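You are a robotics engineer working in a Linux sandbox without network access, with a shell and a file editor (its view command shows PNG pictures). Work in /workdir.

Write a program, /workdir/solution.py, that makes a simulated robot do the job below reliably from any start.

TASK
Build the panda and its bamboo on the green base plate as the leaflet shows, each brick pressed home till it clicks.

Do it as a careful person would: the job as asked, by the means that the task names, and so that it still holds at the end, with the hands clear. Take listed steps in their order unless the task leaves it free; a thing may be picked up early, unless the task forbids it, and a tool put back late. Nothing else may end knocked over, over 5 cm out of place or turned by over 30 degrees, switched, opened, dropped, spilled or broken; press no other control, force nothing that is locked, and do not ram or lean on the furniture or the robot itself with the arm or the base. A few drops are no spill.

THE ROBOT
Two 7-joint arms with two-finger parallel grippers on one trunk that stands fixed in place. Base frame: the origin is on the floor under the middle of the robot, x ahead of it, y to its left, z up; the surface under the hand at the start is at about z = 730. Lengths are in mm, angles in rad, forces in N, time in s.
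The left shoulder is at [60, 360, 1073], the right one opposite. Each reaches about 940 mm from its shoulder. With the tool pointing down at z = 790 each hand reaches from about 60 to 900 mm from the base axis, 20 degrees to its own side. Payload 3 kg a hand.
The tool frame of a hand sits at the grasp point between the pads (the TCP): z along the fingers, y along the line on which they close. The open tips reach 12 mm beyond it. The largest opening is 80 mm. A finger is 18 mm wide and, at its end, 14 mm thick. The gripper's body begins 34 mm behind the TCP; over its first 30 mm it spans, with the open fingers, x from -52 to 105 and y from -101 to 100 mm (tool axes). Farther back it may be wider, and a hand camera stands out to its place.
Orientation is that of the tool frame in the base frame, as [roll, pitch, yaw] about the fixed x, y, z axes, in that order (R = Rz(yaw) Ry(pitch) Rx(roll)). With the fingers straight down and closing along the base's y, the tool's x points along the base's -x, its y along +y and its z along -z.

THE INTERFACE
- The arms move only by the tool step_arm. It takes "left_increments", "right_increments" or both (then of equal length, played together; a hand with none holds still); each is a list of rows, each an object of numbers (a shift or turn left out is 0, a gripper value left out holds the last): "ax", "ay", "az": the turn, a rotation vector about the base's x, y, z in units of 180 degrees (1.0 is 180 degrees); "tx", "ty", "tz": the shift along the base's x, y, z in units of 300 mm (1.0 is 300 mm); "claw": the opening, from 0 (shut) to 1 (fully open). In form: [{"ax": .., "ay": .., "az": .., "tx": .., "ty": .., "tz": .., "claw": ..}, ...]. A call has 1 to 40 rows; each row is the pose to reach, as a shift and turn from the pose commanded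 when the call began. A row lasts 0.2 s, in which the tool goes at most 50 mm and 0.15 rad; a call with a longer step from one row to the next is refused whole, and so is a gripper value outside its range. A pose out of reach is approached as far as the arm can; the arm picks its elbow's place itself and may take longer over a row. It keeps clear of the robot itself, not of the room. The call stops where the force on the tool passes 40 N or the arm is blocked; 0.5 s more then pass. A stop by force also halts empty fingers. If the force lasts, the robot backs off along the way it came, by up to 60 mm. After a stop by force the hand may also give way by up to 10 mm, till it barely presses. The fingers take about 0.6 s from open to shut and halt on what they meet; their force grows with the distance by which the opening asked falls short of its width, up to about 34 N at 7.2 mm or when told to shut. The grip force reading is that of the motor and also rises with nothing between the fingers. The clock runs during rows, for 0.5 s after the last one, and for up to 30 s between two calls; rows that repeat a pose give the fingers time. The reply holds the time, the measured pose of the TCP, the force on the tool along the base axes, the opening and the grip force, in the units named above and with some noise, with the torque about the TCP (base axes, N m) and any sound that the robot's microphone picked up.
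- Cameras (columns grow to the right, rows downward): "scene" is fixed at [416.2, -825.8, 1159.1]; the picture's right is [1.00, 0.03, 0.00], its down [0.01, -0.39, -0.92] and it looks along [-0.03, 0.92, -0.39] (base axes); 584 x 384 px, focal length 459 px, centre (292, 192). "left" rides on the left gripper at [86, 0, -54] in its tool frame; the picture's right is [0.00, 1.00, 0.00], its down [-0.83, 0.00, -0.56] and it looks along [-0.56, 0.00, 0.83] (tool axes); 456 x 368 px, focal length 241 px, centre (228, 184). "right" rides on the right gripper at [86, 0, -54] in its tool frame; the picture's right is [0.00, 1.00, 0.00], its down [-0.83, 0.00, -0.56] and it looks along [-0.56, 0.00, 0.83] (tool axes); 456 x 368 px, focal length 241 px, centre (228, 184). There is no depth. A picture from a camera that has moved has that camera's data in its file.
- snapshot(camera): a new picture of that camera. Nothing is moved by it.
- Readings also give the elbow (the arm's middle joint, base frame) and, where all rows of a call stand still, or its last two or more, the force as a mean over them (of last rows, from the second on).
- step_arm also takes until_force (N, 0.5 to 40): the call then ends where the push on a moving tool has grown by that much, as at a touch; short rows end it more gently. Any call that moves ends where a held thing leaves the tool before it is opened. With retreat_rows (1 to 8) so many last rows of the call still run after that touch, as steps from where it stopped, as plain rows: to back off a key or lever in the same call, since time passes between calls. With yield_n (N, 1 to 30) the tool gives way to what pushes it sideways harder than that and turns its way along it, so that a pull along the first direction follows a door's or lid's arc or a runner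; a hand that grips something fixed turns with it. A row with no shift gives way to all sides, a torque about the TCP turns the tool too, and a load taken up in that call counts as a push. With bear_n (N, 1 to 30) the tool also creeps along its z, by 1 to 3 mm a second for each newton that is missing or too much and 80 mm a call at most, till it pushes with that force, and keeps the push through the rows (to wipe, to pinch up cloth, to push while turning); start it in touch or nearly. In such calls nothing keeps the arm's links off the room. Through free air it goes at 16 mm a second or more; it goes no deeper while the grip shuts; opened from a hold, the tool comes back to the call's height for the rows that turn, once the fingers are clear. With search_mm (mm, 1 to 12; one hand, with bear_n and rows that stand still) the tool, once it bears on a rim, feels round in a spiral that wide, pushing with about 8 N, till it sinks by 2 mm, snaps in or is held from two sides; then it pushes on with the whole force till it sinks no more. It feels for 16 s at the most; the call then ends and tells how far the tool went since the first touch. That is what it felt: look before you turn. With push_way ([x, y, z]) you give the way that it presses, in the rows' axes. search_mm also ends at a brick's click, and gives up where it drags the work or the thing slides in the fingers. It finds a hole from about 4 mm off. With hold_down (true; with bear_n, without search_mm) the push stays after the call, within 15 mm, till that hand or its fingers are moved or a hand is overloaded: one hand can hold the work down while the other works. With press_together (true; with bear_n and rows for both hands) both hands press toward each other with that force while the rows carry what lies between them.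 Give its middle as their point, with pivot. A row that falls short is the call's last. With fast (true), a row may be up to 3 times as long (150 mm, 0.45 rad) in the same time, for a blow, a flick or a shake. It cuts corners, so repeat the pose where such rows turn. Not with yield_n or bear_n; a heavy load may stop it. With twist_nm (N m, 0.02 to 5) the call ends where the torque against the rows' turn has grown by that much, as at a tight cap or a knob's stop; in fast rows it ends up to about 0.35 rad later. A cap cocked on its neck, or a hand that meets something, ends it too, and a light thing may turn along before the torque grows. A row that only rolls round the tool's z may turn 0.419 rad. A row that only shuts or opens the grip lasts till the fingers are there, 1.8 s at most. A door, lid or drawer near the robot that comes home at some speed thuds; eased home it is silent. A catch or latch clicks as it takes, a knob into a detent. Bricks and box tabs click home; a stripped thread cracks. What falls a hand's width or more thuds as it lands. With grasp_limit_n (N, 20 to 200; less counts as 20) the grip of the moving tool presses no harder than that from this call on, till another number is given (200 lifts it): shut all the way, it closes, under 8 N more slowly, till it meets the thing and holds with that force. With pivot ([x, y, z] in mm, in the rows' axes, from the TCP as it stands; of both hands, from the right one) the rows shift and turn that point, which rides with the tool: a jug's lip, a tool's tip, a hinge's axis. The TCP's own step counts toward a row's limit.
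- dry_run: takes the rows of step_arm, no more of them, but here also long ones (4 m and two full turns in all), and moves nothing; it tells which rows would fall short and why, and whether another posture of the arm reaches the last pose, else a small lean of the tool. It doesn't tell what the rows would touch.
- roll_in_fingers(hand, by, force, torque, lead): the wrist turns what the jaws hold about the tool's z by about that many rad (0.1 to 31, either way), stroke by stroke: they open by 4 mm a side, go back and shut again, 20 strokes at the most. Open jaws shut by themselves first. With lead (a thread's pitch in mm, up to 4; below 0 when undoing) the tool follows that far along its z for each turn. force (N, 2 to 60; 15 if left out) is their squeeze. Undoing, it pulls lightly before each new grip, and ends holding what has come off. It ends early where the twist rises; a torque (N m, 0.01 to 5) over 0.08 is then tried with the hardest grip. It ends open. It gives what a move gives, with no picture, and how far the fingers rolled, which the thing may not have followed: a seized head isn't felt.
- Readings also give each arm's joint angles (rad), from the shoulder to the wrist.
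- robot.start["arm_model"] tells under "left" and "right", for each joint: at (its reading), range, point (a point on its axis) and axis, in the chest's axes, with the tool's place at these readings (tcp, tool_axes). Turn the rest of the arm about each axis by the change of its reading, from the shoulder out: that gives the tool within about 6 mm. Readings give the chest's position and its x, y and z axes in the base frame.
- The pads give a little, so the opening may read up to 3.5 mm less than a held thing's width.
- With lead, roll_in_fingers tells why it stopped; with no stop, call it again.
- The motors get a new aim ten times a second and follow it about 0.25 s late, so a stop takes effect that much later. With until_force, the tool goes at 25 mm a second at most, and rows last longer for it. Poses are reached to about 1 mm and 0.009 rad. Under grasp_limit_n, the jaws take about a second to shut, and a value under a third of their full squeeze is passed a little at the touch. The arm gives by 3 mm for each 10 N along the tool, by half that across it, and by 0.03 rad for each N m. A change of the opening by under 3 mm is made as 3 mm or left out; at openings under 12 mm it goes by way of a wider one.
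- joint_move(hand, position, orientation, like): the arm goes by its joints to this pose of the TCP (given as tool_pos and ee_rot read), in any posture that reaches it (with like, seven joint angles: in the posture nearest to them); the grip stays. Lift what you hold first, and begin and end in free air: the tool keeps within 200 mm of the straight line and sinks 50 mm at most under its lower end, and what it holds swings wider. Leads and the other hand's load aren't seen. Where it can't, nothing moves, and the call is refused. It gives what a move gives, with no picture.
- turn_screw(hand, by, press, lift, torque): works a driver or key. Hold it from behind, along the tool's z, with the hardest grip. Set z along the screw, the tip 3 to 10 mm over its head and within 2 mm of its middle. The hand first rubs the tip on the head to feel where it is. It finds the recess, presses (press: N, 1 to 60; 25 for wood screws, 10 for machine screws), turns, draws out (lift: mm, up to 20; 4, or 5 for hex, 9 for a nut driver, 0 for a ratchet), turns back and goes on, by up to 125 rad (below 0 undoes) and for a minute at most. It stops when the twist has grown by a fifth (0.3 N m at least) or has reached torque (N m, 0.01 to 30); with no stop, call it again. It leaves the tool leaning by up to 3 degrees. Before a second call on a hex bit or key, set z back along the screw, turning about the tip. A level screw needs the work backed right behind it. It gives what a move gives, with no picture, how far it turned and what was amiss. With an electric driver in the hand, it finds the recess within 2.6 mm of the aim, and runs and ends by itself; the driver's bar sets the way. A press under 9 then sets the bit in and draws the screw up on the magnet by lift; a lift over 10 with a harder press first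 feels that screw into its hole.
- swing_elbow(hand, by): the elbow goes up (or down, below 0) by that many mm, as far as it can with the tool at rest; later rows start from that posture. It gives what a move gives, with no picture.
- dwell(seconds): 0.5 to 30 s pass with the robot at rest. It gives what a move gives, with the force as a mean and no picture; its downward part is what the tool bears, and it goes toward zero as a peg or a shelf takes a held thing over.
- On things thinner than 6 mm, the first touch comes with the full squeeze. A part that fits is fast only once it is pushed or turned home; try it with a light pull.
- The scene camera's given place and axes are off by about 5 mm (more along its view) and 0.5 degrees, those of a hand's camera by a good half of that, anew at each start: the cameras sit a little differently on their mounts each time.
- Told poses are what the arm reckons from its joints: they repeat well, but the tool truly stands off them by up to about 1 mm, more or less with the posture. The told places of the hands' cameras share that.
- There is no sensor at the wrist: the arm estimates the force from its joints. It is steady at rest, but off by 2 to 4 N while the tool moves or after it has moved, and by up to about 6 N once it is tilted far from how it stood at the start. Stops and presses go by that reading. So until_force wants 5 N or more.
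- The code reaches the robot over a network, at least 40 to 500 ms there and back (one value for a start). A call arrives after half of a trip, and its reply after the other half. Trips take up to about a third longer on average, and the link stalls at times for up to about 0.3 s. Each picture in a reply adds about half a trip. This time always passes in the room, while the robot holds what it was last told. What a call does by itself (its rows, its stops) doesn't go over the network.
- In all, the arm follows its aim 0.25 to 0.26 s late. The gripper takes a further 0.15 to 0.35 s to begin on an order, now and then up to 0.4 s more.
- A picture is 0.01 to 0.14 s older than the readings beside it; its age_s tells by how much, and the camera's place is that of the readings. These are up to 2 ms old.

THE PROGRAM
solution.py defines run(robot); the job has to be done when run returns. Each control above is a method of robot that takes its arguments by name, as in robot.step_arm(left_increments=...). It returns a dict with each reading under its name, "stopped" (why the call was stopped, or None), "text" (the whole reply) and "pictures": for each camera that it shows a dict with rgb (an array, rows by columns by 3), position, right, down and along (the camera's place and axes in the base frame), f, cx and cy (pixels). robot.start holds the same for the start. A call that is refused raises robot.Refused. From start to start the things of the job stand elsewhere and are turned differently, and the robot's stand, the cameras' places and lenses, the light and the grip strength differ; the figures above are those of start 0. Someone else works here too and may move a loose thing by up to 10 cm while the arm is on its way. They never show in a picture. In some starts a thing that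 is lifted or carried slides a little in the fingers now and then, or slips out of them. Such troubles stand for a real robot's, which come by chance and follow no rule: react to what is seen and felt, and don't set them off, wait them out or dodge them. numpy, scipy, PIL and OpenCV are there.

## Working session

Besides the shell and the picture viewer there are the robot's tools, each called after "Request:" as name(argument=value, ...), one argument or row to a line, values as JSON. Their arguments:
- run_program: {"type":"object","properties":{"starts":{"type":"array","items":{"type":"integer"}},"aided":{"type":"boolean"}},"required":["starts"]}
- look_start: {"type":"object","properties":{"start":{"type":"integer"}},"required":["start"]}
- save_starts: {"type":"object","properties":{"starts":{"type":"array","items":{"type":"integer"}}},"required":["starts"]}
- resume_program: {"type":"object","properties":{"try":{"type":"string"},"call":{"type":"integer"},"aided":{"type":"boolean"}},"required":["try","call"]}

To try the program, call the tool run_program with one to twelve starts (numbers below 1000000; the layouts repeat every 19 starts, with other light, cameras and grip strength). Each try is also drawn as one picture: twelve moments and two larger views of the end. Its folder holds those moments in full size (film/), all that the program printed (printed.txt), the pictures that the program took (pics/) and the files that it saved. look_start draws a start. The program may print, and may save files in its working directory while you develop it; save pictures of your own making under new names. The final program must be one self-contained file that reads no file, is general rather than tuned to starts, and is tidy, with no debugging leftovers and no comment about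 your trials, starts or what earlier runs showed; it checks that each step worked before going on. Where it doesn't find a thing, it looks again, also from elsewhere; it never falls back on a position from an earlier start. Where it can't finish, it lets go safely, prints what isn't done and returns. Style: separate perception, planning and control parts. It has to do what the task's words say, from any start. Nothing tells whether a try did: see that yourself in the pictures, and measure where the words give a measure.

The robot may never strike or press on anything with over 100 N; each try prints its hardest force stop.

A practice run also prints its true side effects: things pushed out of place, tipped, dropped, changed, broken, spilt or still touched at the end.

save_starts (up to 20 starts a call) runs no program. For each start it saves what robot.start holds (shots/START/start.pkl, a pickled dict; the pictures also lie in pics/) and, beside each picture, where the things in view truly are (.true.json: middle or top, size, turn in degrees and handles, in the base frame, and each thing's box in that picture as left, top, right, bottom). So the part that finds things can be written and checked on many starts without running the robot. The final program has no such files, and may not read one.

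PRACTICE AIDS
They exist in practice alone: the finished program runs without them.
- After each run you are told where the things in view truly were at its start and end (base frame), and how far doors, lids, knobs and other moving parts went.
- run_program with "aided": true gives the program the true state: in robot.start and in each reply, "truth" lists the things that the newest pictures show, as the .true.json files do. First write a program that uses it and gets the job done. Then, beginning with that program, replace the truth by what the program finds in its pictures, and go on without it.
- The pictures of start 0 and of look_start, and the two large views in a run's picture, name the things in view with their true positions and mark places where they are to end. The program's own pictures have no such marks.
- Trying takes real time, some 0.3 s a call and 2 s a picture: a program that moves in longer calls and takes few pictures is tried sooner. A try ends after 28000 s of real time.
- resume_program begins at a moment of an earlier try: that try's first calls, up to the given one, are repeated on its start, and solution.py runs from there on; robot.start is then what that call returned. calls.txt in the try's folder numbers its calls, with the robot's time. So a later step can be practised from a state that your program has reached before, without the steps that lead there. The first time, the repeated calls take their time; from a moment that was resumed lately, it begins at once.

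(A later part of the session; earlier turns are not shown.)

View /workdir/v/scene0.png

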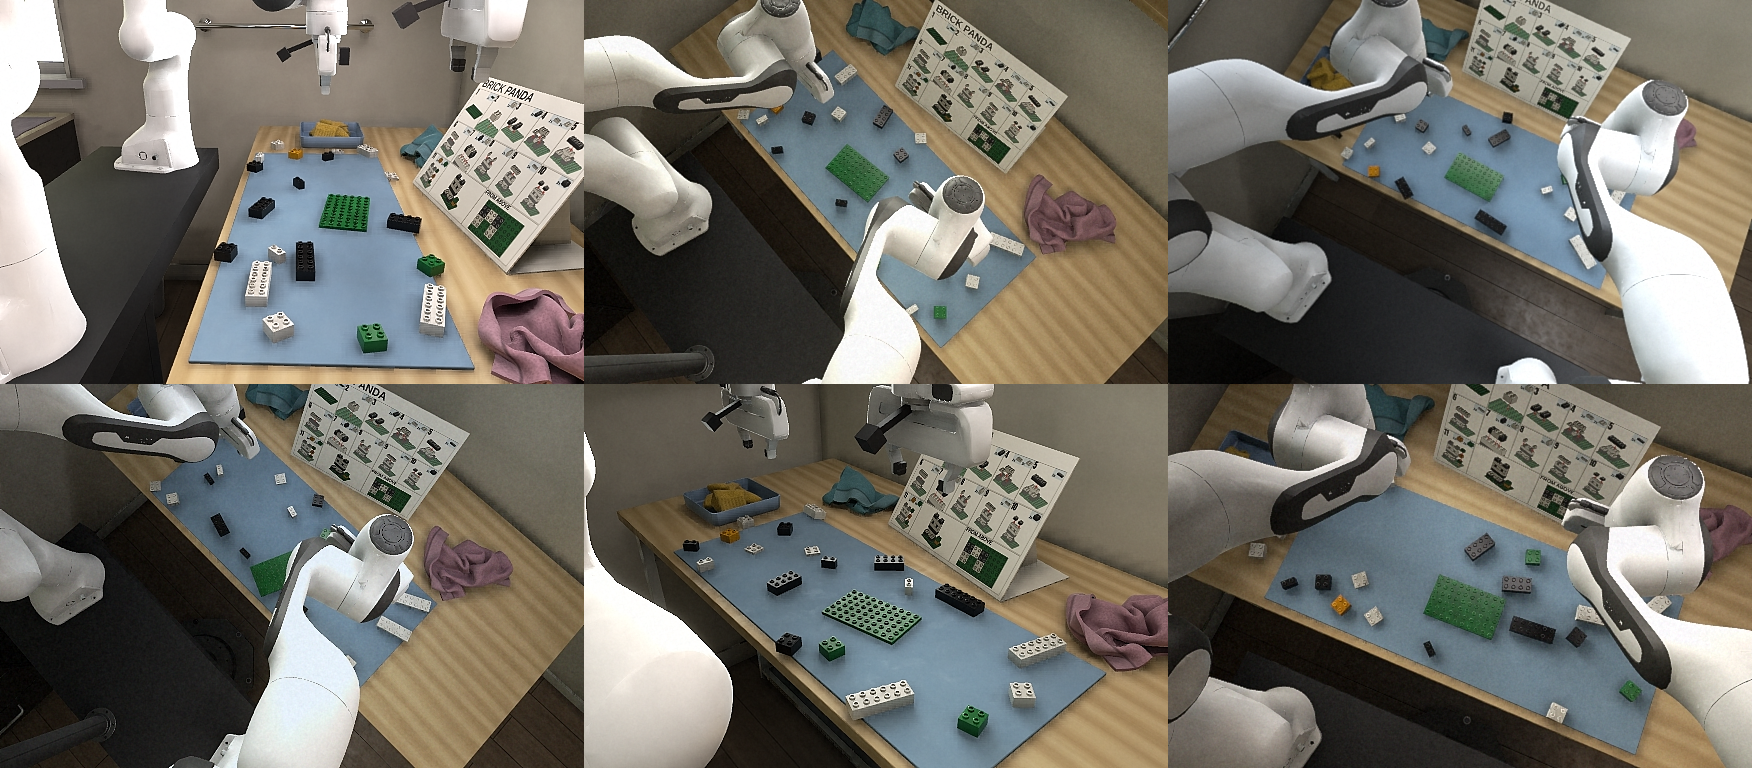

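View /workdir/v/s0.png

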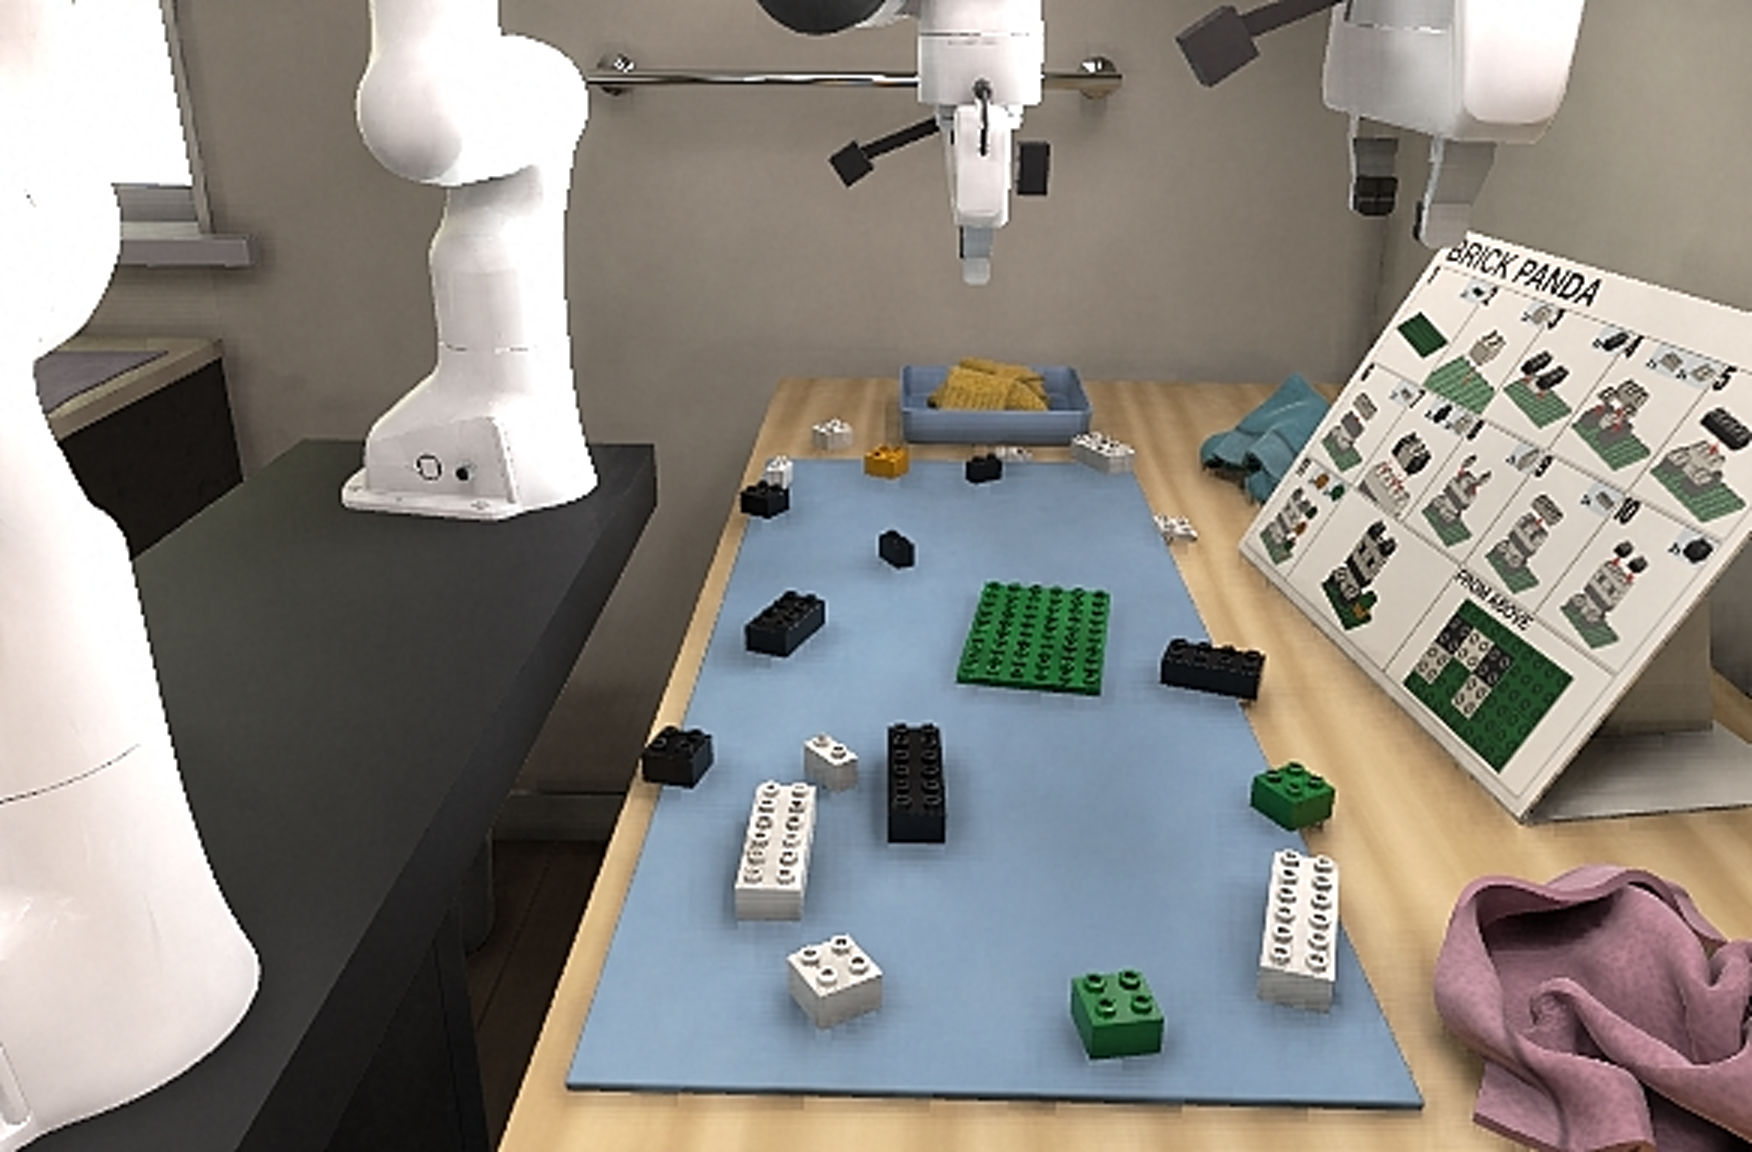

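View /workdir/v/r0.png

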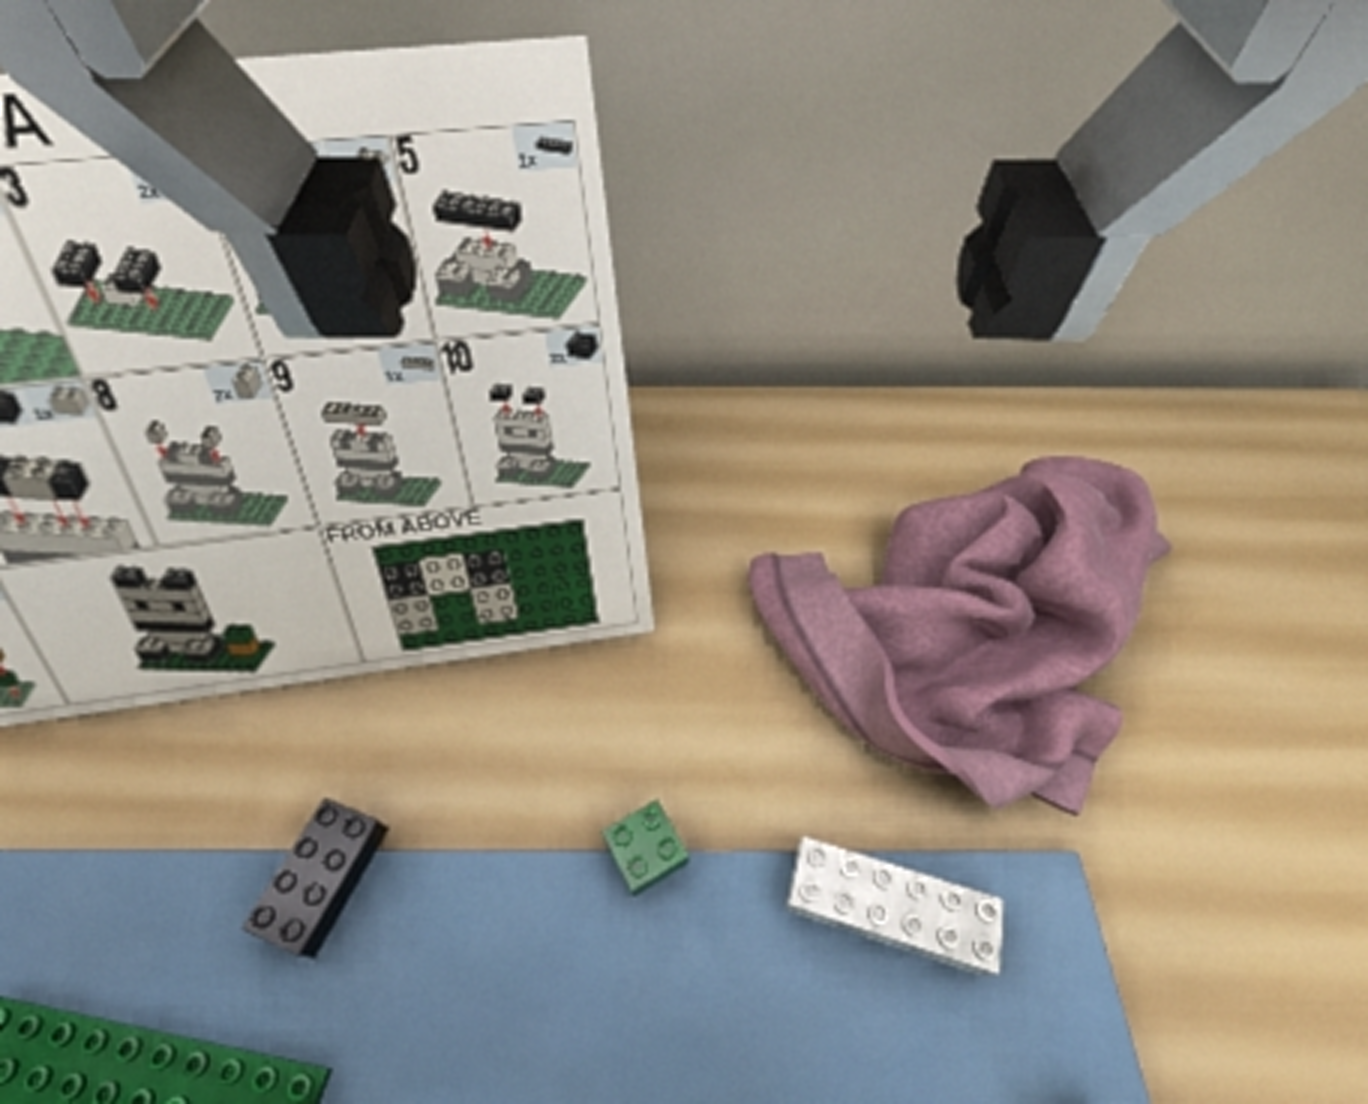

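View /workdir/v/scene6.png

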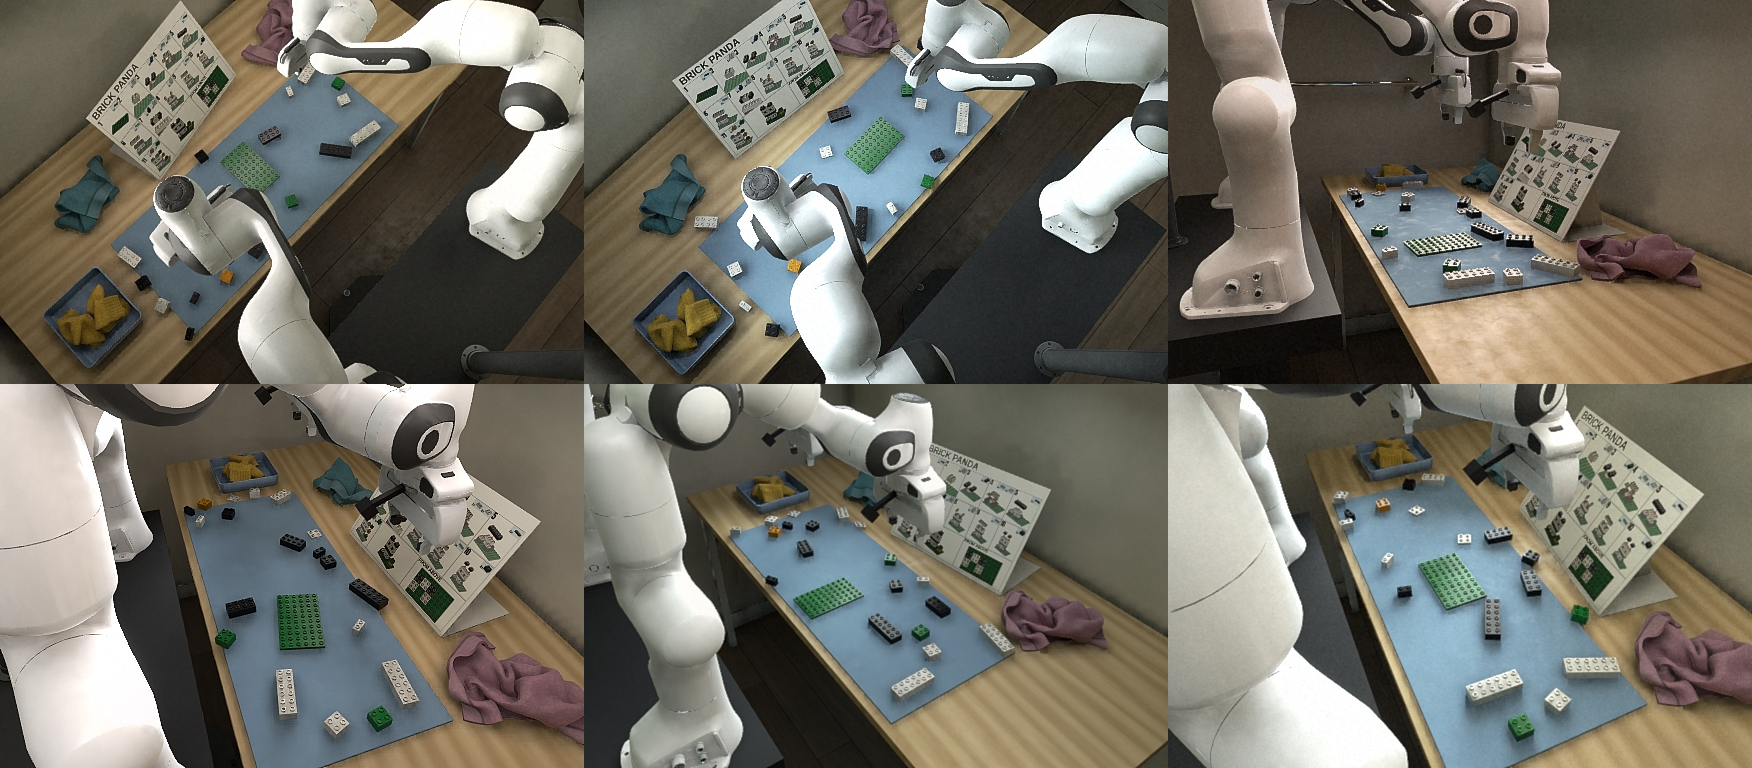

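View /workdir/v/scene12.png

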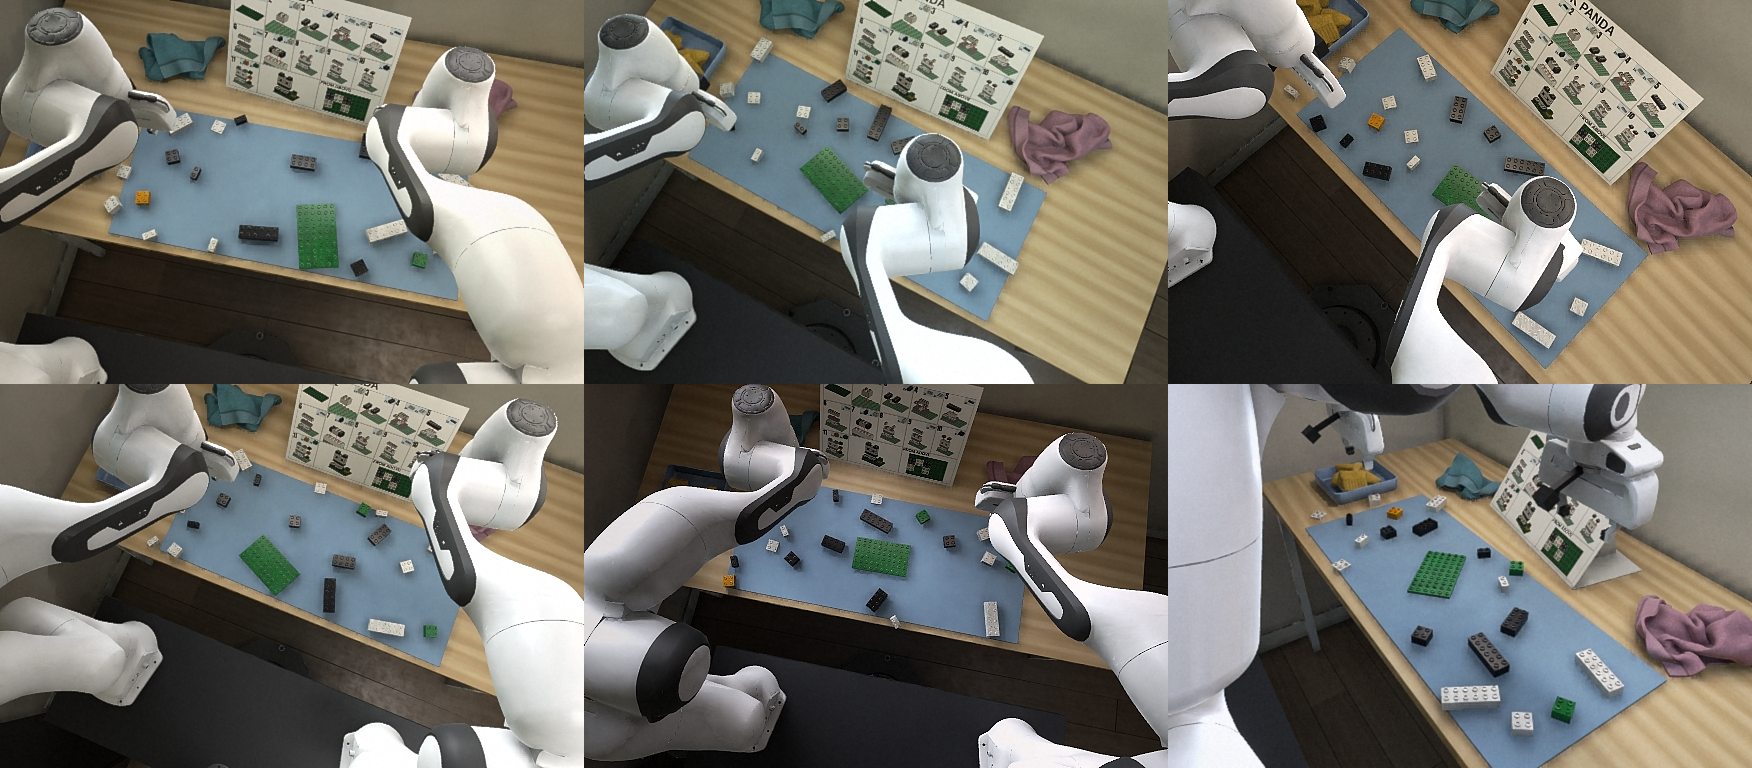

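```bash
cd /workdir; python3 -c "
import json
for i in range(19):
    T={}
    for c in ['scene','left','right']:
        for t in json.load(open(f'shots/{i}/pics/000_{c}.true.json'))['things']:
            T[(t['name'],tuple(t['centre']))]=t
    print(i,len(T))
    s=''
    for t in T.values():
        n=t['name'].replace('two','2').replace('-by-','x').replace('four','4').replace('six','6').replace('one','1').replace(' brick','').replace('building ','').replace('white ','W').replace('black ','K')
        s+=f\"{n}({t['centre'][0]:.0f},{t['centre'][1]:.0f},{t['foot_top_z'][0]:.0f};{t['yaw']:.0f}\"+(f\" T{t['tilt']}\" if t['tilt'] else '')+') '
    print('  ',s)
"
```

```text
0 16
   green base plate(515,54,736;80) W2x2(341,533,730;34) K2x4(335,52,736;-112) K2x4(626,-9,736;160) W2x2 plate(651,280,730;8 T12) W2x2 plate(522,477,730;-57 T12) W2x4(611,463,736;-60) K2x6(428,-160,736;-89) W2x6(356,-230,736;-91) W2x2(391,-334,736;122) K1x2(492,410,736;35) K1x2(412,199,736;119) W1x2(378,-141,736;130) W1x2(300,387,736;78) W2x6(613,-287,736;73) K2x2(288,-137,736;76) 
1 16
   green base plate(483,117,736;-82) W2x2(560,287,736;-79) K2x4(651,195,736;17) K2x4(404,-40,736;45) W2x2 plate(689,73,736;-130) W2x2 plate(351,478,730;133 T12) W2x4(660,371,736;-1) K2x6(556,-110,736;177) W2x6(481,-214,736;76) W2x2(509,-321,736;-146) K1x2(355,320,736;146) K1x2(390,77,736;129) W1x2(339,-268,736;171) W1x2(380,421,736;-9) W2x6(648,-309,736;-64) K2x2(610,71,736;86) 
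2 16
   green base plate(526,31,736;-93) W2x2(600,330,736;-42) K2x4(397,206,736;57) K2x4(672,13,736;-34) W2x2 plate(547,198,736;-107) W2x2 plate(420,423,730;-6 T19) W2x4(661,370,736;78) K2x6(418,-75,736;83) W2x6(456,-352,736;55) W2x2(545,-281,736;79) K1x2(461,485,730;-99) K1x2(651,117,736;58) W1x2(581,-186,736;133) W1x2(478,370,736;161) W2x6(677,-386,736;-7) K2x2(749,19,730;-73 T13) 
3 16
   green base plate(484,-49,736;157) W2x2(411,344,736;-122) K2x4(457,182,736;73) K2x4(718,-171,736;10) W2x2 plate(691,160,736;-124) W2x2 plate(402,419,736;-40) W2x4(680,395,736;-40) W2x6(594,-395,736;106) W2x2(433,-369,736;-88) K1x2(535,315,736;-98) K1x2(449,65,736;-90) W1x2(638,56,736;-107) W1x2(577,310,736;-124) W2x6(690,-383,736;117) K2x2(720,26,736;-57) K2x2(522,437,730;-55 T9) 
4 16
   green base plate(554,-77,736;103) W2x2(579,446,730;88) K2x4(489,117,736;7) K2x4(705,43,736;-41) W2x2 plate(617,206,736;-114) W2x2 plate(522,301,736;-168) W2x4(744,380,730;-96 T17) K2x6(710,-153,736;92) W2x6(417,-260,736;-19) W2x2(583,-389,736;-132) K1x2(415,397,736;-45) K1x2(608,128,736;-55) W1x2(669,-56,736;46) W1x2(401,291,736;-2) W2x6(691,-341,736;-14) K2x2(387,-60,736;114) 
5 16
   green base plate(432,101,736;91) W2x2(370,580,730;18) K2x4(570,122,736;150) K2x4(520,14,736;108) W2x2 plate(335,276,736;148) W2x2 plate(398,339,736;42) W2x4(652,393,730;-145 T7) K2x6(439,-53,736;94) W2x6(520,-177,736;99) W2x2(296,-161,736;87) K1x2(330,478,736;-45) K1x2(316,135,736;48) W1x2(630,-149,736;135) W1x2(432,550,730;167) W2x6(575,-276,736;152) K2x2(461,-146,736;161) 
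6 16
   green base plate(662,30,736;179) W2x2(549,480,730;20 T13) K2x4(474,181,736;-79) K2x4(694,-87,736;75) W2x2 plate(650,156,736;26) W2x2 plate(646,295,736;-5) W2x4(715,453,736;9) K2x6(514,-188,736;-145) W2x6(487,-292,736;81) W2x2(609,-331,736;-23) K1x2(500,404,736;110) K1x2(440,479,730;121 T14) W1x2(751,-235,736;155) W1x2(660,361,736;147) W2x6(759,-333,736;103) K2x2(794,104,730;-8 T20) 
7 16
   green base plate(580,-132,736;-90) W2x2(614,393,736;158) K2x4(563,131,736;-143) K2x4(721,-132,736;-118) W2x2 plate(669,-20,736;-30) W2x2 plate(593,267,736;55) W2x4(768,356,730;-140 T6) K2x6(447,69,736;-50) W2x6(442,-367,736;125) W2x2(563,-318,736;120) K1x2(746,136,730;142 T18) W1x2(413,-22,736;-13) W1x2(523,442,730;8) W2x6(700,-402,736;175) K2x2(422,-230,736;158) K2x2(426,438,730;-56 T9) 
8 16
   green base plate(438,-213,736;-176) W2x2(471,218,736;134) K2x4(614,103,736;-120) K2x4(610,-273,736;-29) W2x2 plate(583,30,736;-4) W2x2 plate(400,318,736;-154) W2x4(532,377,730;144 T9) K2x6(566,-179,736;-76) W2x6(416,-435,736;-1) W2x2(499,-459,736;81) K1x2(319,203,736;-126) K1x2(433,109,736;172) W1x2(304,-248,736;11) W1x2(322,345,736;-167) W2x6(607,-437,736;-55) K2x2(597,-17,736;97) 
9 16
   green base plate(409,-72,736;-105) W2x2(462,490,730;-105 T12) K2x4(488,196,736;129) K2x4(294,2,736;-179) W2x2 plate(561,221,736;2) W2x2 plate(391,487,730;-140 T9) W2x4(531,432,736;-153) K2x6(589,-52,736;-69) W2x6(319,-244,736;76) W2x2(382,-334,736;-159) K1x2(247,447,736;122) K1x2(539,132,736;-161) W1x2(520,-141,736;37) W1x2(268,379,736;-120) W2x6(530,-295,736;-94) K2x2(546,88,736;5) 
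10 16
   green base plate(480,-123,736;1) W2x2(522,306,736;36) K2x4(535,106,736;79) K2x4(686,-321,736;-89) W2x2 plate(751,139,730;-109 T11) W2x2 plate(607,317,736;-149) W2x4(732,213,736;-113) K2x6(528,-310,736;-89) W2x6(473,-490,736;-179) W2x2(569,-438,736;174) K1x2(552,253,736;-60) K1x2(385,19,736;120) W1x2(722,-216,736;-37) W1x2(406,317,736;144) W2x6(723,-491,736;81) K2x2(649,-192,736;-25) 
11 16
   green base plate(405,86,736;91) W2x2(258,516,736;55) K2x4(571,181,736;-6) K2x4(556,-2,736;-106) W2x2 plate(492,209,736;-112) W2x2 plate(428,376,736;-65) W2x4(524,500,736;-30) K2x6(432,-62,736;-116) W2x6(361,-209,736;178) W2x2(445,-279,736;20) K1x2(258,422,736;-73) K1x2(296,86,736;-14) W1x2(293,201,736;-137) W1x2(240,383,736;180) W2x6(539,-243,736;157) K2x2(601,75,730;-56 T11) 
12 16
   green base plate(471,-137,736;-167) W2x2(449,375,730;48 T14) K2x4(650,-69,736;-88) K2x4(727,-223,736;-1) W2x2 plate(709,169,736;-13) W2x2 plate(541,376,730;-100 T15) W2x4(694,270,736;132) K2x6(448,4,736;97) W2x6(512,-301,736;-63) K1x2(569,194,736;-11) K1x2(737,115,736;125) W1x2(397,106,736;173) W1x2(392,262,736;-57) W2x6(670,-459,736;-119) K2x2(411,-249,736;36) K2x2(601,263,736;25) 
13 16
   green base plate(515,146,736;70) W2x2(599,518,730;123 T13) K2x4(729,263,736;-27) K2x4(678,27,736;134) W2x2 plate(640,306,736;18) W2x2 plate(614,444,736;26) W2x4(744,497,736;0 T1) K2x6(704,112,736;4) W2x6(523,-305,736;85) W2x2(439,-266,736;165) K1x2(521,457,736;-142) K1x2(595,288,736;-106) W1x2(380,86,730;145 T19) W1x2(478,349,736;-176) W2x6(690,-267,736;2) K2x2(655,195,736;-153) 
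14 16
   green base plate(600,-48,736;-80) W2x2(622,428,730;111 T13) K2x4(485,157,736;123) K2x4(740,133,736;33) W2x2 plate(607,166,736;-36) W2x2 plate(629,273,736;152) W2x4(763,274,736;66) K2x6(747,-88,736;125) W2x6(484,-363,736;101) W2x2(592,-401,736;109) K1x2(483,269,736;-173) K1x2(449,-121,736;-30) W1x2(562,110,736;2) W1x2(473,472,730;98) W2x6(720,-355,736;114) K2x2(753,28,736;167) 
15 16
   green base plate(417,97,736;-116) W2x2(354,363,736;-106) K2x4(503,-99,736;101) K2x4(617,-167,736;-27) W2x2 plate(690,44,736;10) W2x2 plate(481,406,736;-88) W2x4(683,293,736;-130) K2x6(397,-95,736;-161) W2x6(371,-273,736;101) W2x2(555,-270,736;127) K1x2(444,347,736;103) K1x2(642,228,736;-174) W1x2(679,-151,736;-78) W1x2(355,435,730;148) W2x6(631,-359,736;78) K2x2(563,76,736;105) 
16 16
   green base plate(505,87,736;91) W2x2(572,517,736;-6) K2x4(514,232,736;79) K2x4(375,74,736;152) W2x2 plate(679,133,736;-179) W2x2 plate(476,408,736;-6) W2x4(675,503,736;-93) K2x6(607,121,736;72) W2x6(385,-255,736;-167) W2x2(556,-223,736;163) K1x2(407,504,736;25) K1x2(663,257,736;-166) W1x2(324,10,730;42 T18) W1x2(524,381,736;34) W2x6(644,-227,736;122) K2x2(587,-102,736;-163) 
17 16
   green base plate(574,140,736;43) W2x2(609,544,730;71) K2x4(648,324,736;13) K2x4(610,-90,736;25) W2x2 plate(402,291,736;104) W2x2 plate(445,559,730;-56) W2x4(739,416,736;-151) K2x6(514,-131,736;-95) W2x6(429,-194,736;149) W2x2(467,-283,736;-36) K1x2(500,469,736;-117) K1x2(704,141,736;-25) W1x2(666,18,736;-113) W1x2(481,351,736;28) W2x6(648,-275,736;80) K2x2(437,-22,736;-146) 
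18 16
   green base plate(397,105,736;151) W2x2(299,423,736;85) K2x4(537,269,736;32) K2x4(447,-19,736;147) W2x2 plate(371,324,736;69) W2x2 plate(436,342,736;-162) W2x4(638,385,736;-88) K2x6(554,90,736;-61) W2x6(528,-304,736;-168) W2x2(319,-164,736;-97) K1x2(527,520,736;-109) K1x2(415,223,736;-111) W1x2(449,-142,736;7) W1x2(463,510,736;146) W2x6(628,-285,736;-86) K2x2(293,-44,736;178) 
```

```bash
cd /workdir; cat > base.py <<'EOF'
import numpy as np, pickle, time
from scipy.spatial.transform import Rotation as Rot
DOWN = np.diag([-1.0, 1.0, -1.0])
def Rz(a): return Rot.from_euler('z', a).as_matrix()
def Ry(a): return Rot.from_euler('y', a).as_matrix()
def Rx(a): return Rot.from_euler('x', a).as_matrix()
class Bot:
    def __init__(s, robot):
        s.r = robot; s.last = dict(robot.start)
    def pose(s, h):
        return np.array(s.last[h+'_tool_pos'], float), Rot.from_euler('xyz', s.last[h+'_ee_rot']).as_matrix()
    def rows(s, h, p, R, claw=None, step=45., n=None):
        p0, R0 = s.pose(h)
        d = np.array(p) - p0; w = Rot.from_matrix(R @ R0.T).as_rotvec()
        n = n or int(max(1, np.ceil(np.linalg.norm(d)/step), np.ceil(np.linalg.norm(w)/0.14)))
        out = []
        for i in range(1, n+1):
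            t = d*i/n/300; a = w*i/n/np.pi
            r = dict(tx=t[0], ty=t[1], tz=t[2], ax=a[0], ay=a[1], az=a[2])
            if claw is not None: r['claw'] = claw
            out.append({k: float(v) for k, v in r.items()})
        return out
    def move(s, h, p, R, claw=None, step=45., n=None, **kw):
        t=time.time()
        rep = s.r.step_arm(**{h+'_increments': s.rows(h, p, R, claw, step, n)}, **kw)
        s.last.update(rep)
        print('move', h, np.round(p,1), '->', rep[h+'_tool_pos'], rep['stopped'], list(rep.get('pictures',{})), round(time.time()-t,2))
        return rep
EOF
cat base.py > solution.py; cat >> solution.py <<'EOF'
def run(robot):
    b = Bot(robot)
    out=[]
    b.move('left', [400, 450, 1050], DOWN)
    for i,(p,pitch) in enumerate([([600,-50,1000],-0.3),([600,100,1000],-0.3),([650,30,930],-0.45)]):
        rep=b.move('right', p, Ry(pitch)@DOWN)
        if i==0: print(rep['text']); print(rep.keys()); print(type(rep['pictures']))
        t=time.time()
        rep=robot.snapshot(camera='right')
        print('snap',time.time()-t, rep.keys()); print(rep['text'])
        out.append(rep['pictures']['right'])
    pickle.dump(out,open('leaf.pkl','wb'))
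EOF
```

```text
(no output)
```

Request:
run_program(
  starts=[0],
  aided=true,
)

```text
start 0: the program ran to its end; ended at 8 s after 7 calls; force stops 0; side effects: none; picture: runs/002_start0/film.png
truly, at the start (base frame, mm): green base plate middle [515.0, 54.0, 741.0], turned 80.0 degrees; white two-by-two brick middle [341.0, 533.0, 742.0], turned 34.0 degrees; black two-by-four brick middle [335.0, 52.0, 748.0], turned -112.0 degrees; black two-by-four brick middle [626.0, -9.0, 748.0], turned 160.0 degrees; white two-by-two building plate middle [651.0, 280.0, 739.0], turned 8.0 degrees; white two-by-two building plate middle [522.0, 477.0, 740.0], turned -57.0 degrees; white two-by-four brick middle [611.0, 463.0, 748.0], turned -60.0 degrees; black two-by-six brick middle [428.0, -160.0, 748.0], turned -89.0 degrees; white two-by-six brick middle [356.0, -230.0, 748.0], turned -91.0 degrees; white two-by-two brick middle [391.0, -334.0, 748.0], turned 122.0 degrees; black one-by-two brick middle [492.0, 410.0, 748.0], turned 35.0 degrees; black one-by-two brick middle [412.0, 199.0, 748.0], turned 119.0 degrees; white one-by-two brick middle [378.0, -141.0, 748.0], turned 130.0 degrees; white one-by-two brick middle [300.0, 387.0, 748.0], turned 78.0 degrees; white two-by-six brick middle [613.0, -287.0, 748.0], turned 73.0 degrees; black two-by-two brick middle [288.0, -137.0, 748.0], turned 76.0 degrees
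truly, at the end (base frame, mm): green base plate middle [515.0, 54.0, 741.0], turned 80.0 degrees; white two-by-two brick middle [341.0, 533.0, 742.0], turned 34.0 degrees; black two-by-four brick middle [335.0, 52.0, 748.0], turned -112.0 degrees; black two-by-four brick middle [626.0, -9.0, 748.0], turned 160.0 degrees; white two-by-two building plate middle [651.0, 280.0, 739.0], turned 8.0 degrees; white two-by-two building plate middle [522.0, 477.0, 740.0], turned -57.0 degrees; white two-by-four brick middle [611.0, 463.0, 748.0], turned -60.0 degrees; black two-by-six brick middle [428.0, -160.0, 748.0], turned -89.0 degrees; white two-by-six brick middle [356.0, -230.0, 748.0], turned -91.0 degrees; white two-by-two brick middle [391.0, -334.0, 748.0], turned 122.0 degrees; black one-by-two brick middle [492.0, 410.0, 748.0], turned 35.0 degrees; black one-by-two brick middle [412.0, 199.0, 748.0], turned 119.0 degrees; white one-by-two brick middle [378.0, -141.0, 748.0], turned 130.0 degrees; white one-by-two brick middle [300.0, 387.0, 748.0], turned 78.0 degrees; white two-by-six brick middle [613.0, -287.0, 748.0], turned 73.0 degrees; black two-by-two brick middle [288.0, -137.0, 748.0], turned 76.0 degrees
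move left [ 400  450 1050] -> [400.0, 449.8, 1050.5] None [] 2.1
move right [ 600  -50 1000] -> [599.3, -49.7, 1000.2] None [] 2.3
time: 3.6
left_tool_pos: [399.9, 449.6, 1050.3]
left_ee_rot: [3.14, 0.0, 3.14]
left_wrist_force: [-0.3, 0.1, 0.2]
left_moment: [-0.04, -0.07, 0.08]
left_gripper_width: 80.2
left_grasp_force: 0.1
left_joint angles: [-0.044, -0.609, -0.206, 2.697, -0.136, 1.047, -0.145]
left_elbow: [-55.0, 372.1, 1378.0]
right_tool_pos: [599.3, -49.7, 1000.2]
right_ee_rot: [-3.14, 0.298, 3.138]
right_wrist_force: [-0.2, -1.5, 0.8]
right_moment: [0.14, -0.01, 0.04]
right_gripper_width: 80.2
right_grasp_force: 0.0
right_joint angles: [0.415, 0.195, 0.131, 2.086, -0.311, 0.628, 0.775]
right_elbow: [184.9, -293.0, 1367.0]
right joints allow a turn about the tool's z of: [1.396, -4.538]
chest position: [-0.1, -0.3, 1072.8]
chest axes: [[1.0, 0.0, 0.0001], [0.0, 1.0, 0.0002], [-0.0001, -0.0002, 1.0]]
dict_keys(['stopped', 'text', 'time', 'left_tool_pos', 'left_ee_rot', 'left_wrist_force', 'left_moment', 'left_gripper_width', 'left_grasp_force', 'left_joint angles', 'left_elbow', 'right_tool_pos', 'right_ee_rot', 'right_wrist_force', 'right_moment', 'right_gripper_width', 'right_grasp_force', 'right_joint angles', 'right_elbow', "right joints allow a turn about the tool's z of", 'chest position', 'chest axes', 'truth', 'pictures'])
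<class 'dict'>
snap 1.5709378719329834 dict_keys(['stopped', 'text', 'taken', 'truth', 'pictures'])
taken
move right [ 600  100 1000] -> [599.9, 99.9, 999.5] None [] 2.07
snap 1.5928089618682861 dict_keys(['stopped', 'text', 'taken', 'truth', 'pictures'])
taken
move right [650  30 930] -> [650.6, 29.3, 930.1] None [] 1.95
snap 1.3007588386535645 dict_keys(['stopped', 'text', 'taken', 'truth', 'pictures'])
taken
```

```bash
cd /workdir; ls -R runs/002_start0; cat runs/002_start0/calls.txt | cut -c1-300; python3 -c "
import pickle, numpy as np, cv2
L=pickle.load(open('runs/002_start0/leaf.pkl','rb'))
im=np.hstack([p['rgb'][::-1,::-1] for p in L])
cv2.imwrite('v/a.png',cv2.resize(im,None,fx=1.4,fy=1.4,interpolation=cv2.INTER_CUBIC)[...,::-1])
for p in L: print({k:v for k,v in p.items() if k!='rgb'})
"
```

```text
runs/002_start0:
calls.txt
film
film.png
leaf.pkl
pics
printed.txt
solution.py

runs/002_start0/film:
00_0s.png
01_0s.png
02_0s.png
03_6s.png
04_6s.png
05_6s.png
06_6s.png
07_6s.png
08_6s.png
09_8s.png
10_8s.png
11_8s.png

runs/002_start0/pics:
000_left.json
000_left.png
000_right.json
000_right.png
000_scene.json
000_scene.png
003_right.json
003_right.png
006_right.json
006_right.png
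008_right.json
008_right.png
1 1.9 s step_arm
2 3.6 s step_arm
3 3.9 s snapshot
4 5.6 s step_arm
5 6.0 s snapshot
6 7.6 s step_arm
7 7.9 s snapshot
{'position': array([ 501.6,  -51.2, 1027.7]), 'right': array([ 3.7e-03,  1.0e+00, -1.0e-04]), 'down': array([ 0.6267, -0.0022,  0.7792]), 'along': array([ 0.7792, -0.0029, -0.6267]), 'f': 241.4, 'cx': 228.0, 'cy': 184.0, 'age_s': 0.045}
{'position': array([ 502.1,   97.5, 1026.7]), 'right': array([-0.0033,  1.    ,  0.0014]), 'down': array([0.621 , 0.0009, 0.7838]), 'along': array([ 0.7838,  0.0034, -0.621 ]), 'f': 241.4, 'cx': 228.0, 'cy': 184.0, 'age_s': 0.046}
{'position': array([549.7,  27.3, 942.5]), 'right': array([-0.0047,  1.    ,  0.0044]), 'down': array([ 0.4999, -0.0015,  0.866 ]), 'along': array([ 0.866 ,  0.0063, -0.4999]), 'f': 241.4, 'cx': 228.0, 'cy': 184.0, 'age_s': 0.037}
```

View /workdir/v/a.png

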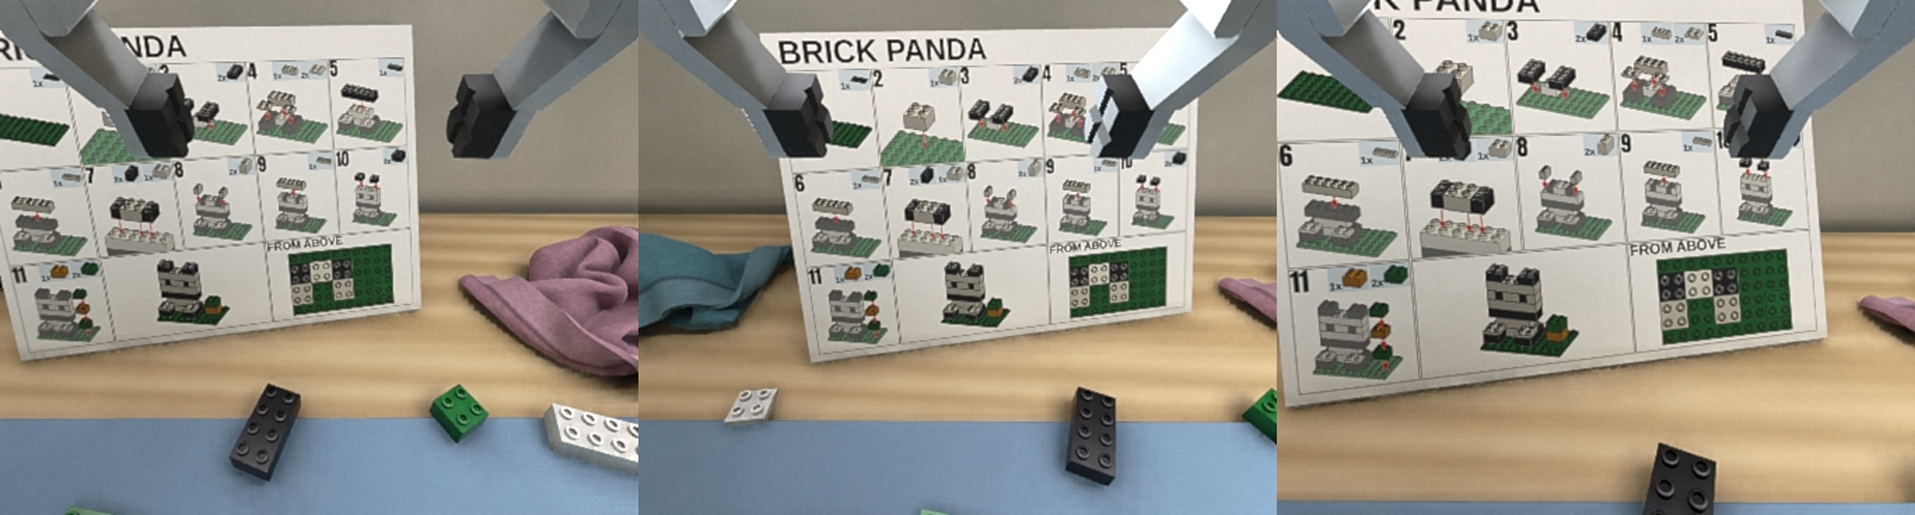

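```bash
cd /workdir; cat > t.py <<'EOF'
import pickle, numpy as np
L=pickle.load(open('runs/002_start0/leaf.pkl','rb'))
def ray(i,x,y):
    p=L[i]; u=455-(x/1.4-456*i); v=367-y/1.4
    d=p['along']+p['right']*(u-p['cx'])/p['f']+p['down']*(v-p['cy'])/p['f']
    return p['position'],d/np.linalg.norm(d)
def tri(*rs):
    A=np.zeros((3,3));b=np.zeros(3)
    for o,d in rs:
        M=np.eye(3)-np.outer(d,d);A+=M;b+=M@o
    return np.linalg.solve(A,b)
print('BL',tri(ray(0,20,359),ray(1,812,362),ray(2,1286,406)))
print('BR',tri(ray(0,420,309),ray(1,1192,312),ray(2,1826,337)))
print('A of panda',tri(ray(0,186,55),ray(1,985,58)))
print('3',tri(ray(1,964,76),ray(2,1512,31)))
print('4',tri(ray(0,252,71),ray(1,1046,73),ray(2,1617,31)))
print('11',tri(ray(0,18,276),ray(1,813,277),ray(2,1299,281)))
print('5',tri(ray(0,333,70),ray(2,1713,31)))
print('9',tri(ray(0,262,164),ray(1,1055,166),ray(2,1625,145)))
EOF
python3 t.py
```

```text
BL [697.3864686  239.92008253 740.20830294]
BR [ 765.90913876 -169.49418269  737.14728002]
A of panda [868.66925798  71.55360201 975.52313861]
3 [855.92108943  91.27099684 962.37512693]
4 [869.34125154  11.32555993 962.54660817]
11 [744.24529371 236.03574376 809.58917041]
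5 [875.99962709 -67.01845156 962.52222408]
9 [819.87598872   3.09126862 887.98812002]
```

```bash
cd /workdir; cat base.py > solution.py; cat >> solution.py <<'EOF'
def run(robot):
    b = Bot(robot)
    out=[]
    b.move('left', [400, 450, 1050], DOWN)
    BL=np.array([696,240,735.]); eu=np.array([0.165,-0.986,0]); ev=np.array([.493,.0825,.866]); n=np.cross(eu,ev)
    R=Rz(0.166)@Ry(-np.radians(26))@DOWN
    b.move('right',[650,0,1000],R)
    for v in (222,140,58):
        us=(50,130,210,290,370) if v>100 else (50,170,330)
        if v==140: us=us[::-1]
        for u in us:
            cam=BL+eu*u+ev*v+n*122
            p=cam-R@np.array([86,0,-54.])
            b.move('right',p,R)
            out.append(((u,v),robot.snapshot(camera='right')['pictures']['right']))
    pickle.dump(out,open('leaf.pkl','wb'))
EOF
```

```text
(no output)
```

Request:
run_program(
  starts=[0],
)

```text
start 0: the program ran to its end; ended at 30 s after 28 calls; force stops 0; side effects: none; picture: runs/003_start0/film.png
truly, at the start (base frame, mm): green base plate middle [515.0, 54.0, 741.0], turned 80.0 degrees; white two-by-two brick middle [341.0, 533.0, 742.0], turned 34.0 degrees; black two-by-four brick middle [335.0, 52.0, 748.0], turned -112.0 degrees; black two-by-four brick middle [626.0, -9.0, 748.0], turned 160.0 degrees; white two-by-two building plate middle [651.0, 280.0, 739.0], turned 8.0 degrees; white two-by-two building plate middle [522.0, 477.0, 740.0], turned -57.0 degrees; white two-by-four brick middle [611.0, 463.0, 748.0], turned -60.0 degrees; black two-by-six brick middle [428.0, -160.0, 748.0], turned -89.0 degrees; white two-by-six brick middle [356.0, -230.0, 748.0], turned -91.0 degrees; white two-by-two brick middle [391.0, -334.0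, 748.0], turned 122.0 degrees; black one-by-two brick middle [492.0, 410.0, 748.0], turned 35.0 degrees; black one-by-two brick middle [412.0, 199.0, 748.0], turned 119.0 degrees; white one-by-two brick middle [378.0, -141.0, 748.0], turned 130.0 degrees; white one-by-two brick middle [300.0, 387.0, 748.0], turned 78.0 degrees; white two-by-six brick middle [613.0, -287.0, 748.0], turned 73.0 degrees; black two-by-two brick middle [288.0, -137.0, 748.0], turned 76.0 degrees
truly, at the end (base frame, mm): green base plate middle [515.0, 54.0, 741.0], turned 80.0 degrees; white two-by-two brick middle [341.0, 533.0, 742.0], turned 34.0 degrees; black two-by-four brick middle [335.0, 52.0, 748.0], turned -112.0 degrees; black two-by-four brick middle [626.0, -9.0, 748.0], turned 160.0 degrees; white two-by-two building plate middle [651.0, 280.0, 739.0], turned 8.0 degrees; white two-by-two building plate middle [522.0, 477.0, 740.0], turned -57.0 degrees; white two-by-four brick middle [611.0, 463.0, 748.0], turned -60.0 degrees; black two-by-six brick middle [428.0, -160.0, 748.0], turned -89.0 degrees; white two-by-six brick middle [356.0, -230.0, 748.0], turned -91.0 degrees; white two-by-two brick middle [391.0, -334.0, 748.0], turned 122.0 degrees; black one-by-two brick middle [492.0, 410.0, 748.0], turned 35.0 degrees; black one-by-two brick middle [412.0, 199.0, 748.0], turned 119.0 degrees; white one-by-two brick middle [378.0, -141.0, 748.0], turned 130.0 degrees; white one-by-two brick middle [300.0, 387.0, 748.0], turned 78.0 degrees; white two-by-six brick middle [613.0, -287.0, 748.0], turned 73.0 degrees; black two-by-two brick middle [288.0, -137.0, 748.0], turned 76.0 degrees
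move left [ 400  450 1050] -> [400.0, 449.8, 1050.5] None [] 2.32
move right [ 650    0 1000] -> [649.8, -0.3, 1000.0] None [] 2.05
move right [809.1 208.3 977.4] -> [769.7, 157.2, 983.3] None [] 2.98
move right [822.3 129.4 977.4] -> [771.3, 155.7, 982.2] None [] 1.84
move right [835.5  50.5 977.4] -> [835.3, 50.3, 978.6] None [] 2.06
move right [848.7 -28.4 977.4] -> [848.3, -27.4, 977.1] None [] 1.62
move right [ 861.9 -107.3  977.4] -> [862.1, -107.7, 976.3] None [] 1.5
move right [ 821.5 -114.   906.4] -> [821.8, -113.9, 907.4] None [] 1.76
move right [808.3 -35.1 906.4] -> [808.7, -36.6, 905.6] None [] 2.16
move right [795.1  43.7 906.4] -> [794.6, 43.7, 906.4] None [] 1.66
move right [781.9 122.6 906.4] -> [781.5, 122.6, 906.2] None [] 1.71
move right [768.7 201.5 906.4] -> [777.0, 153.0, 907.0] None [] 2.13
move right [728.3 194.7 835.4] -> [728.6, 194.5, 835.5] None [] 1.74
move right [748.1  76.4 835.4] -> [747.6, 78.1, 835.9] None [] 2.66
move right [774.5 -81.3 835.4] -> [774.4, -81.0, 835.0] None [] 3.98
```

```bash
cd /workdir; cat > t.py <<'EOF'
import pickle, numpy as np, cv2
L=pickle.load(open('runs/003_start0/leaf.pkl','rb'))
def crop(p,k=3.2): return cv2.resize(p['rgb'][::-1,::-1][80:300,110:346],None,fx=k,fy=k,interpolation=cv2.INTER_LANCZOS4)
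ims=[crop(p) for _,p in L]
cv2.imwrite('v/a.png',np.vstack([np.hstack([ims[0],ims[2]]),np.hstack([ims[3],ims[4]])])[...,::-1])
cv2.imwrite('v/b.png',np.vstack([np.hstack([ims[8],ims[7]]),np.hstack([ims[6],ims[5]])])[...,::-1])
cv2.imwrite('v/c.png',np.vstack([np.hstack([ims[9],ims[10]]),np.hstack([ims[11],ims[12]])])[...,::-1])
EOF
python3 t.py
```

```text
(no output)
```

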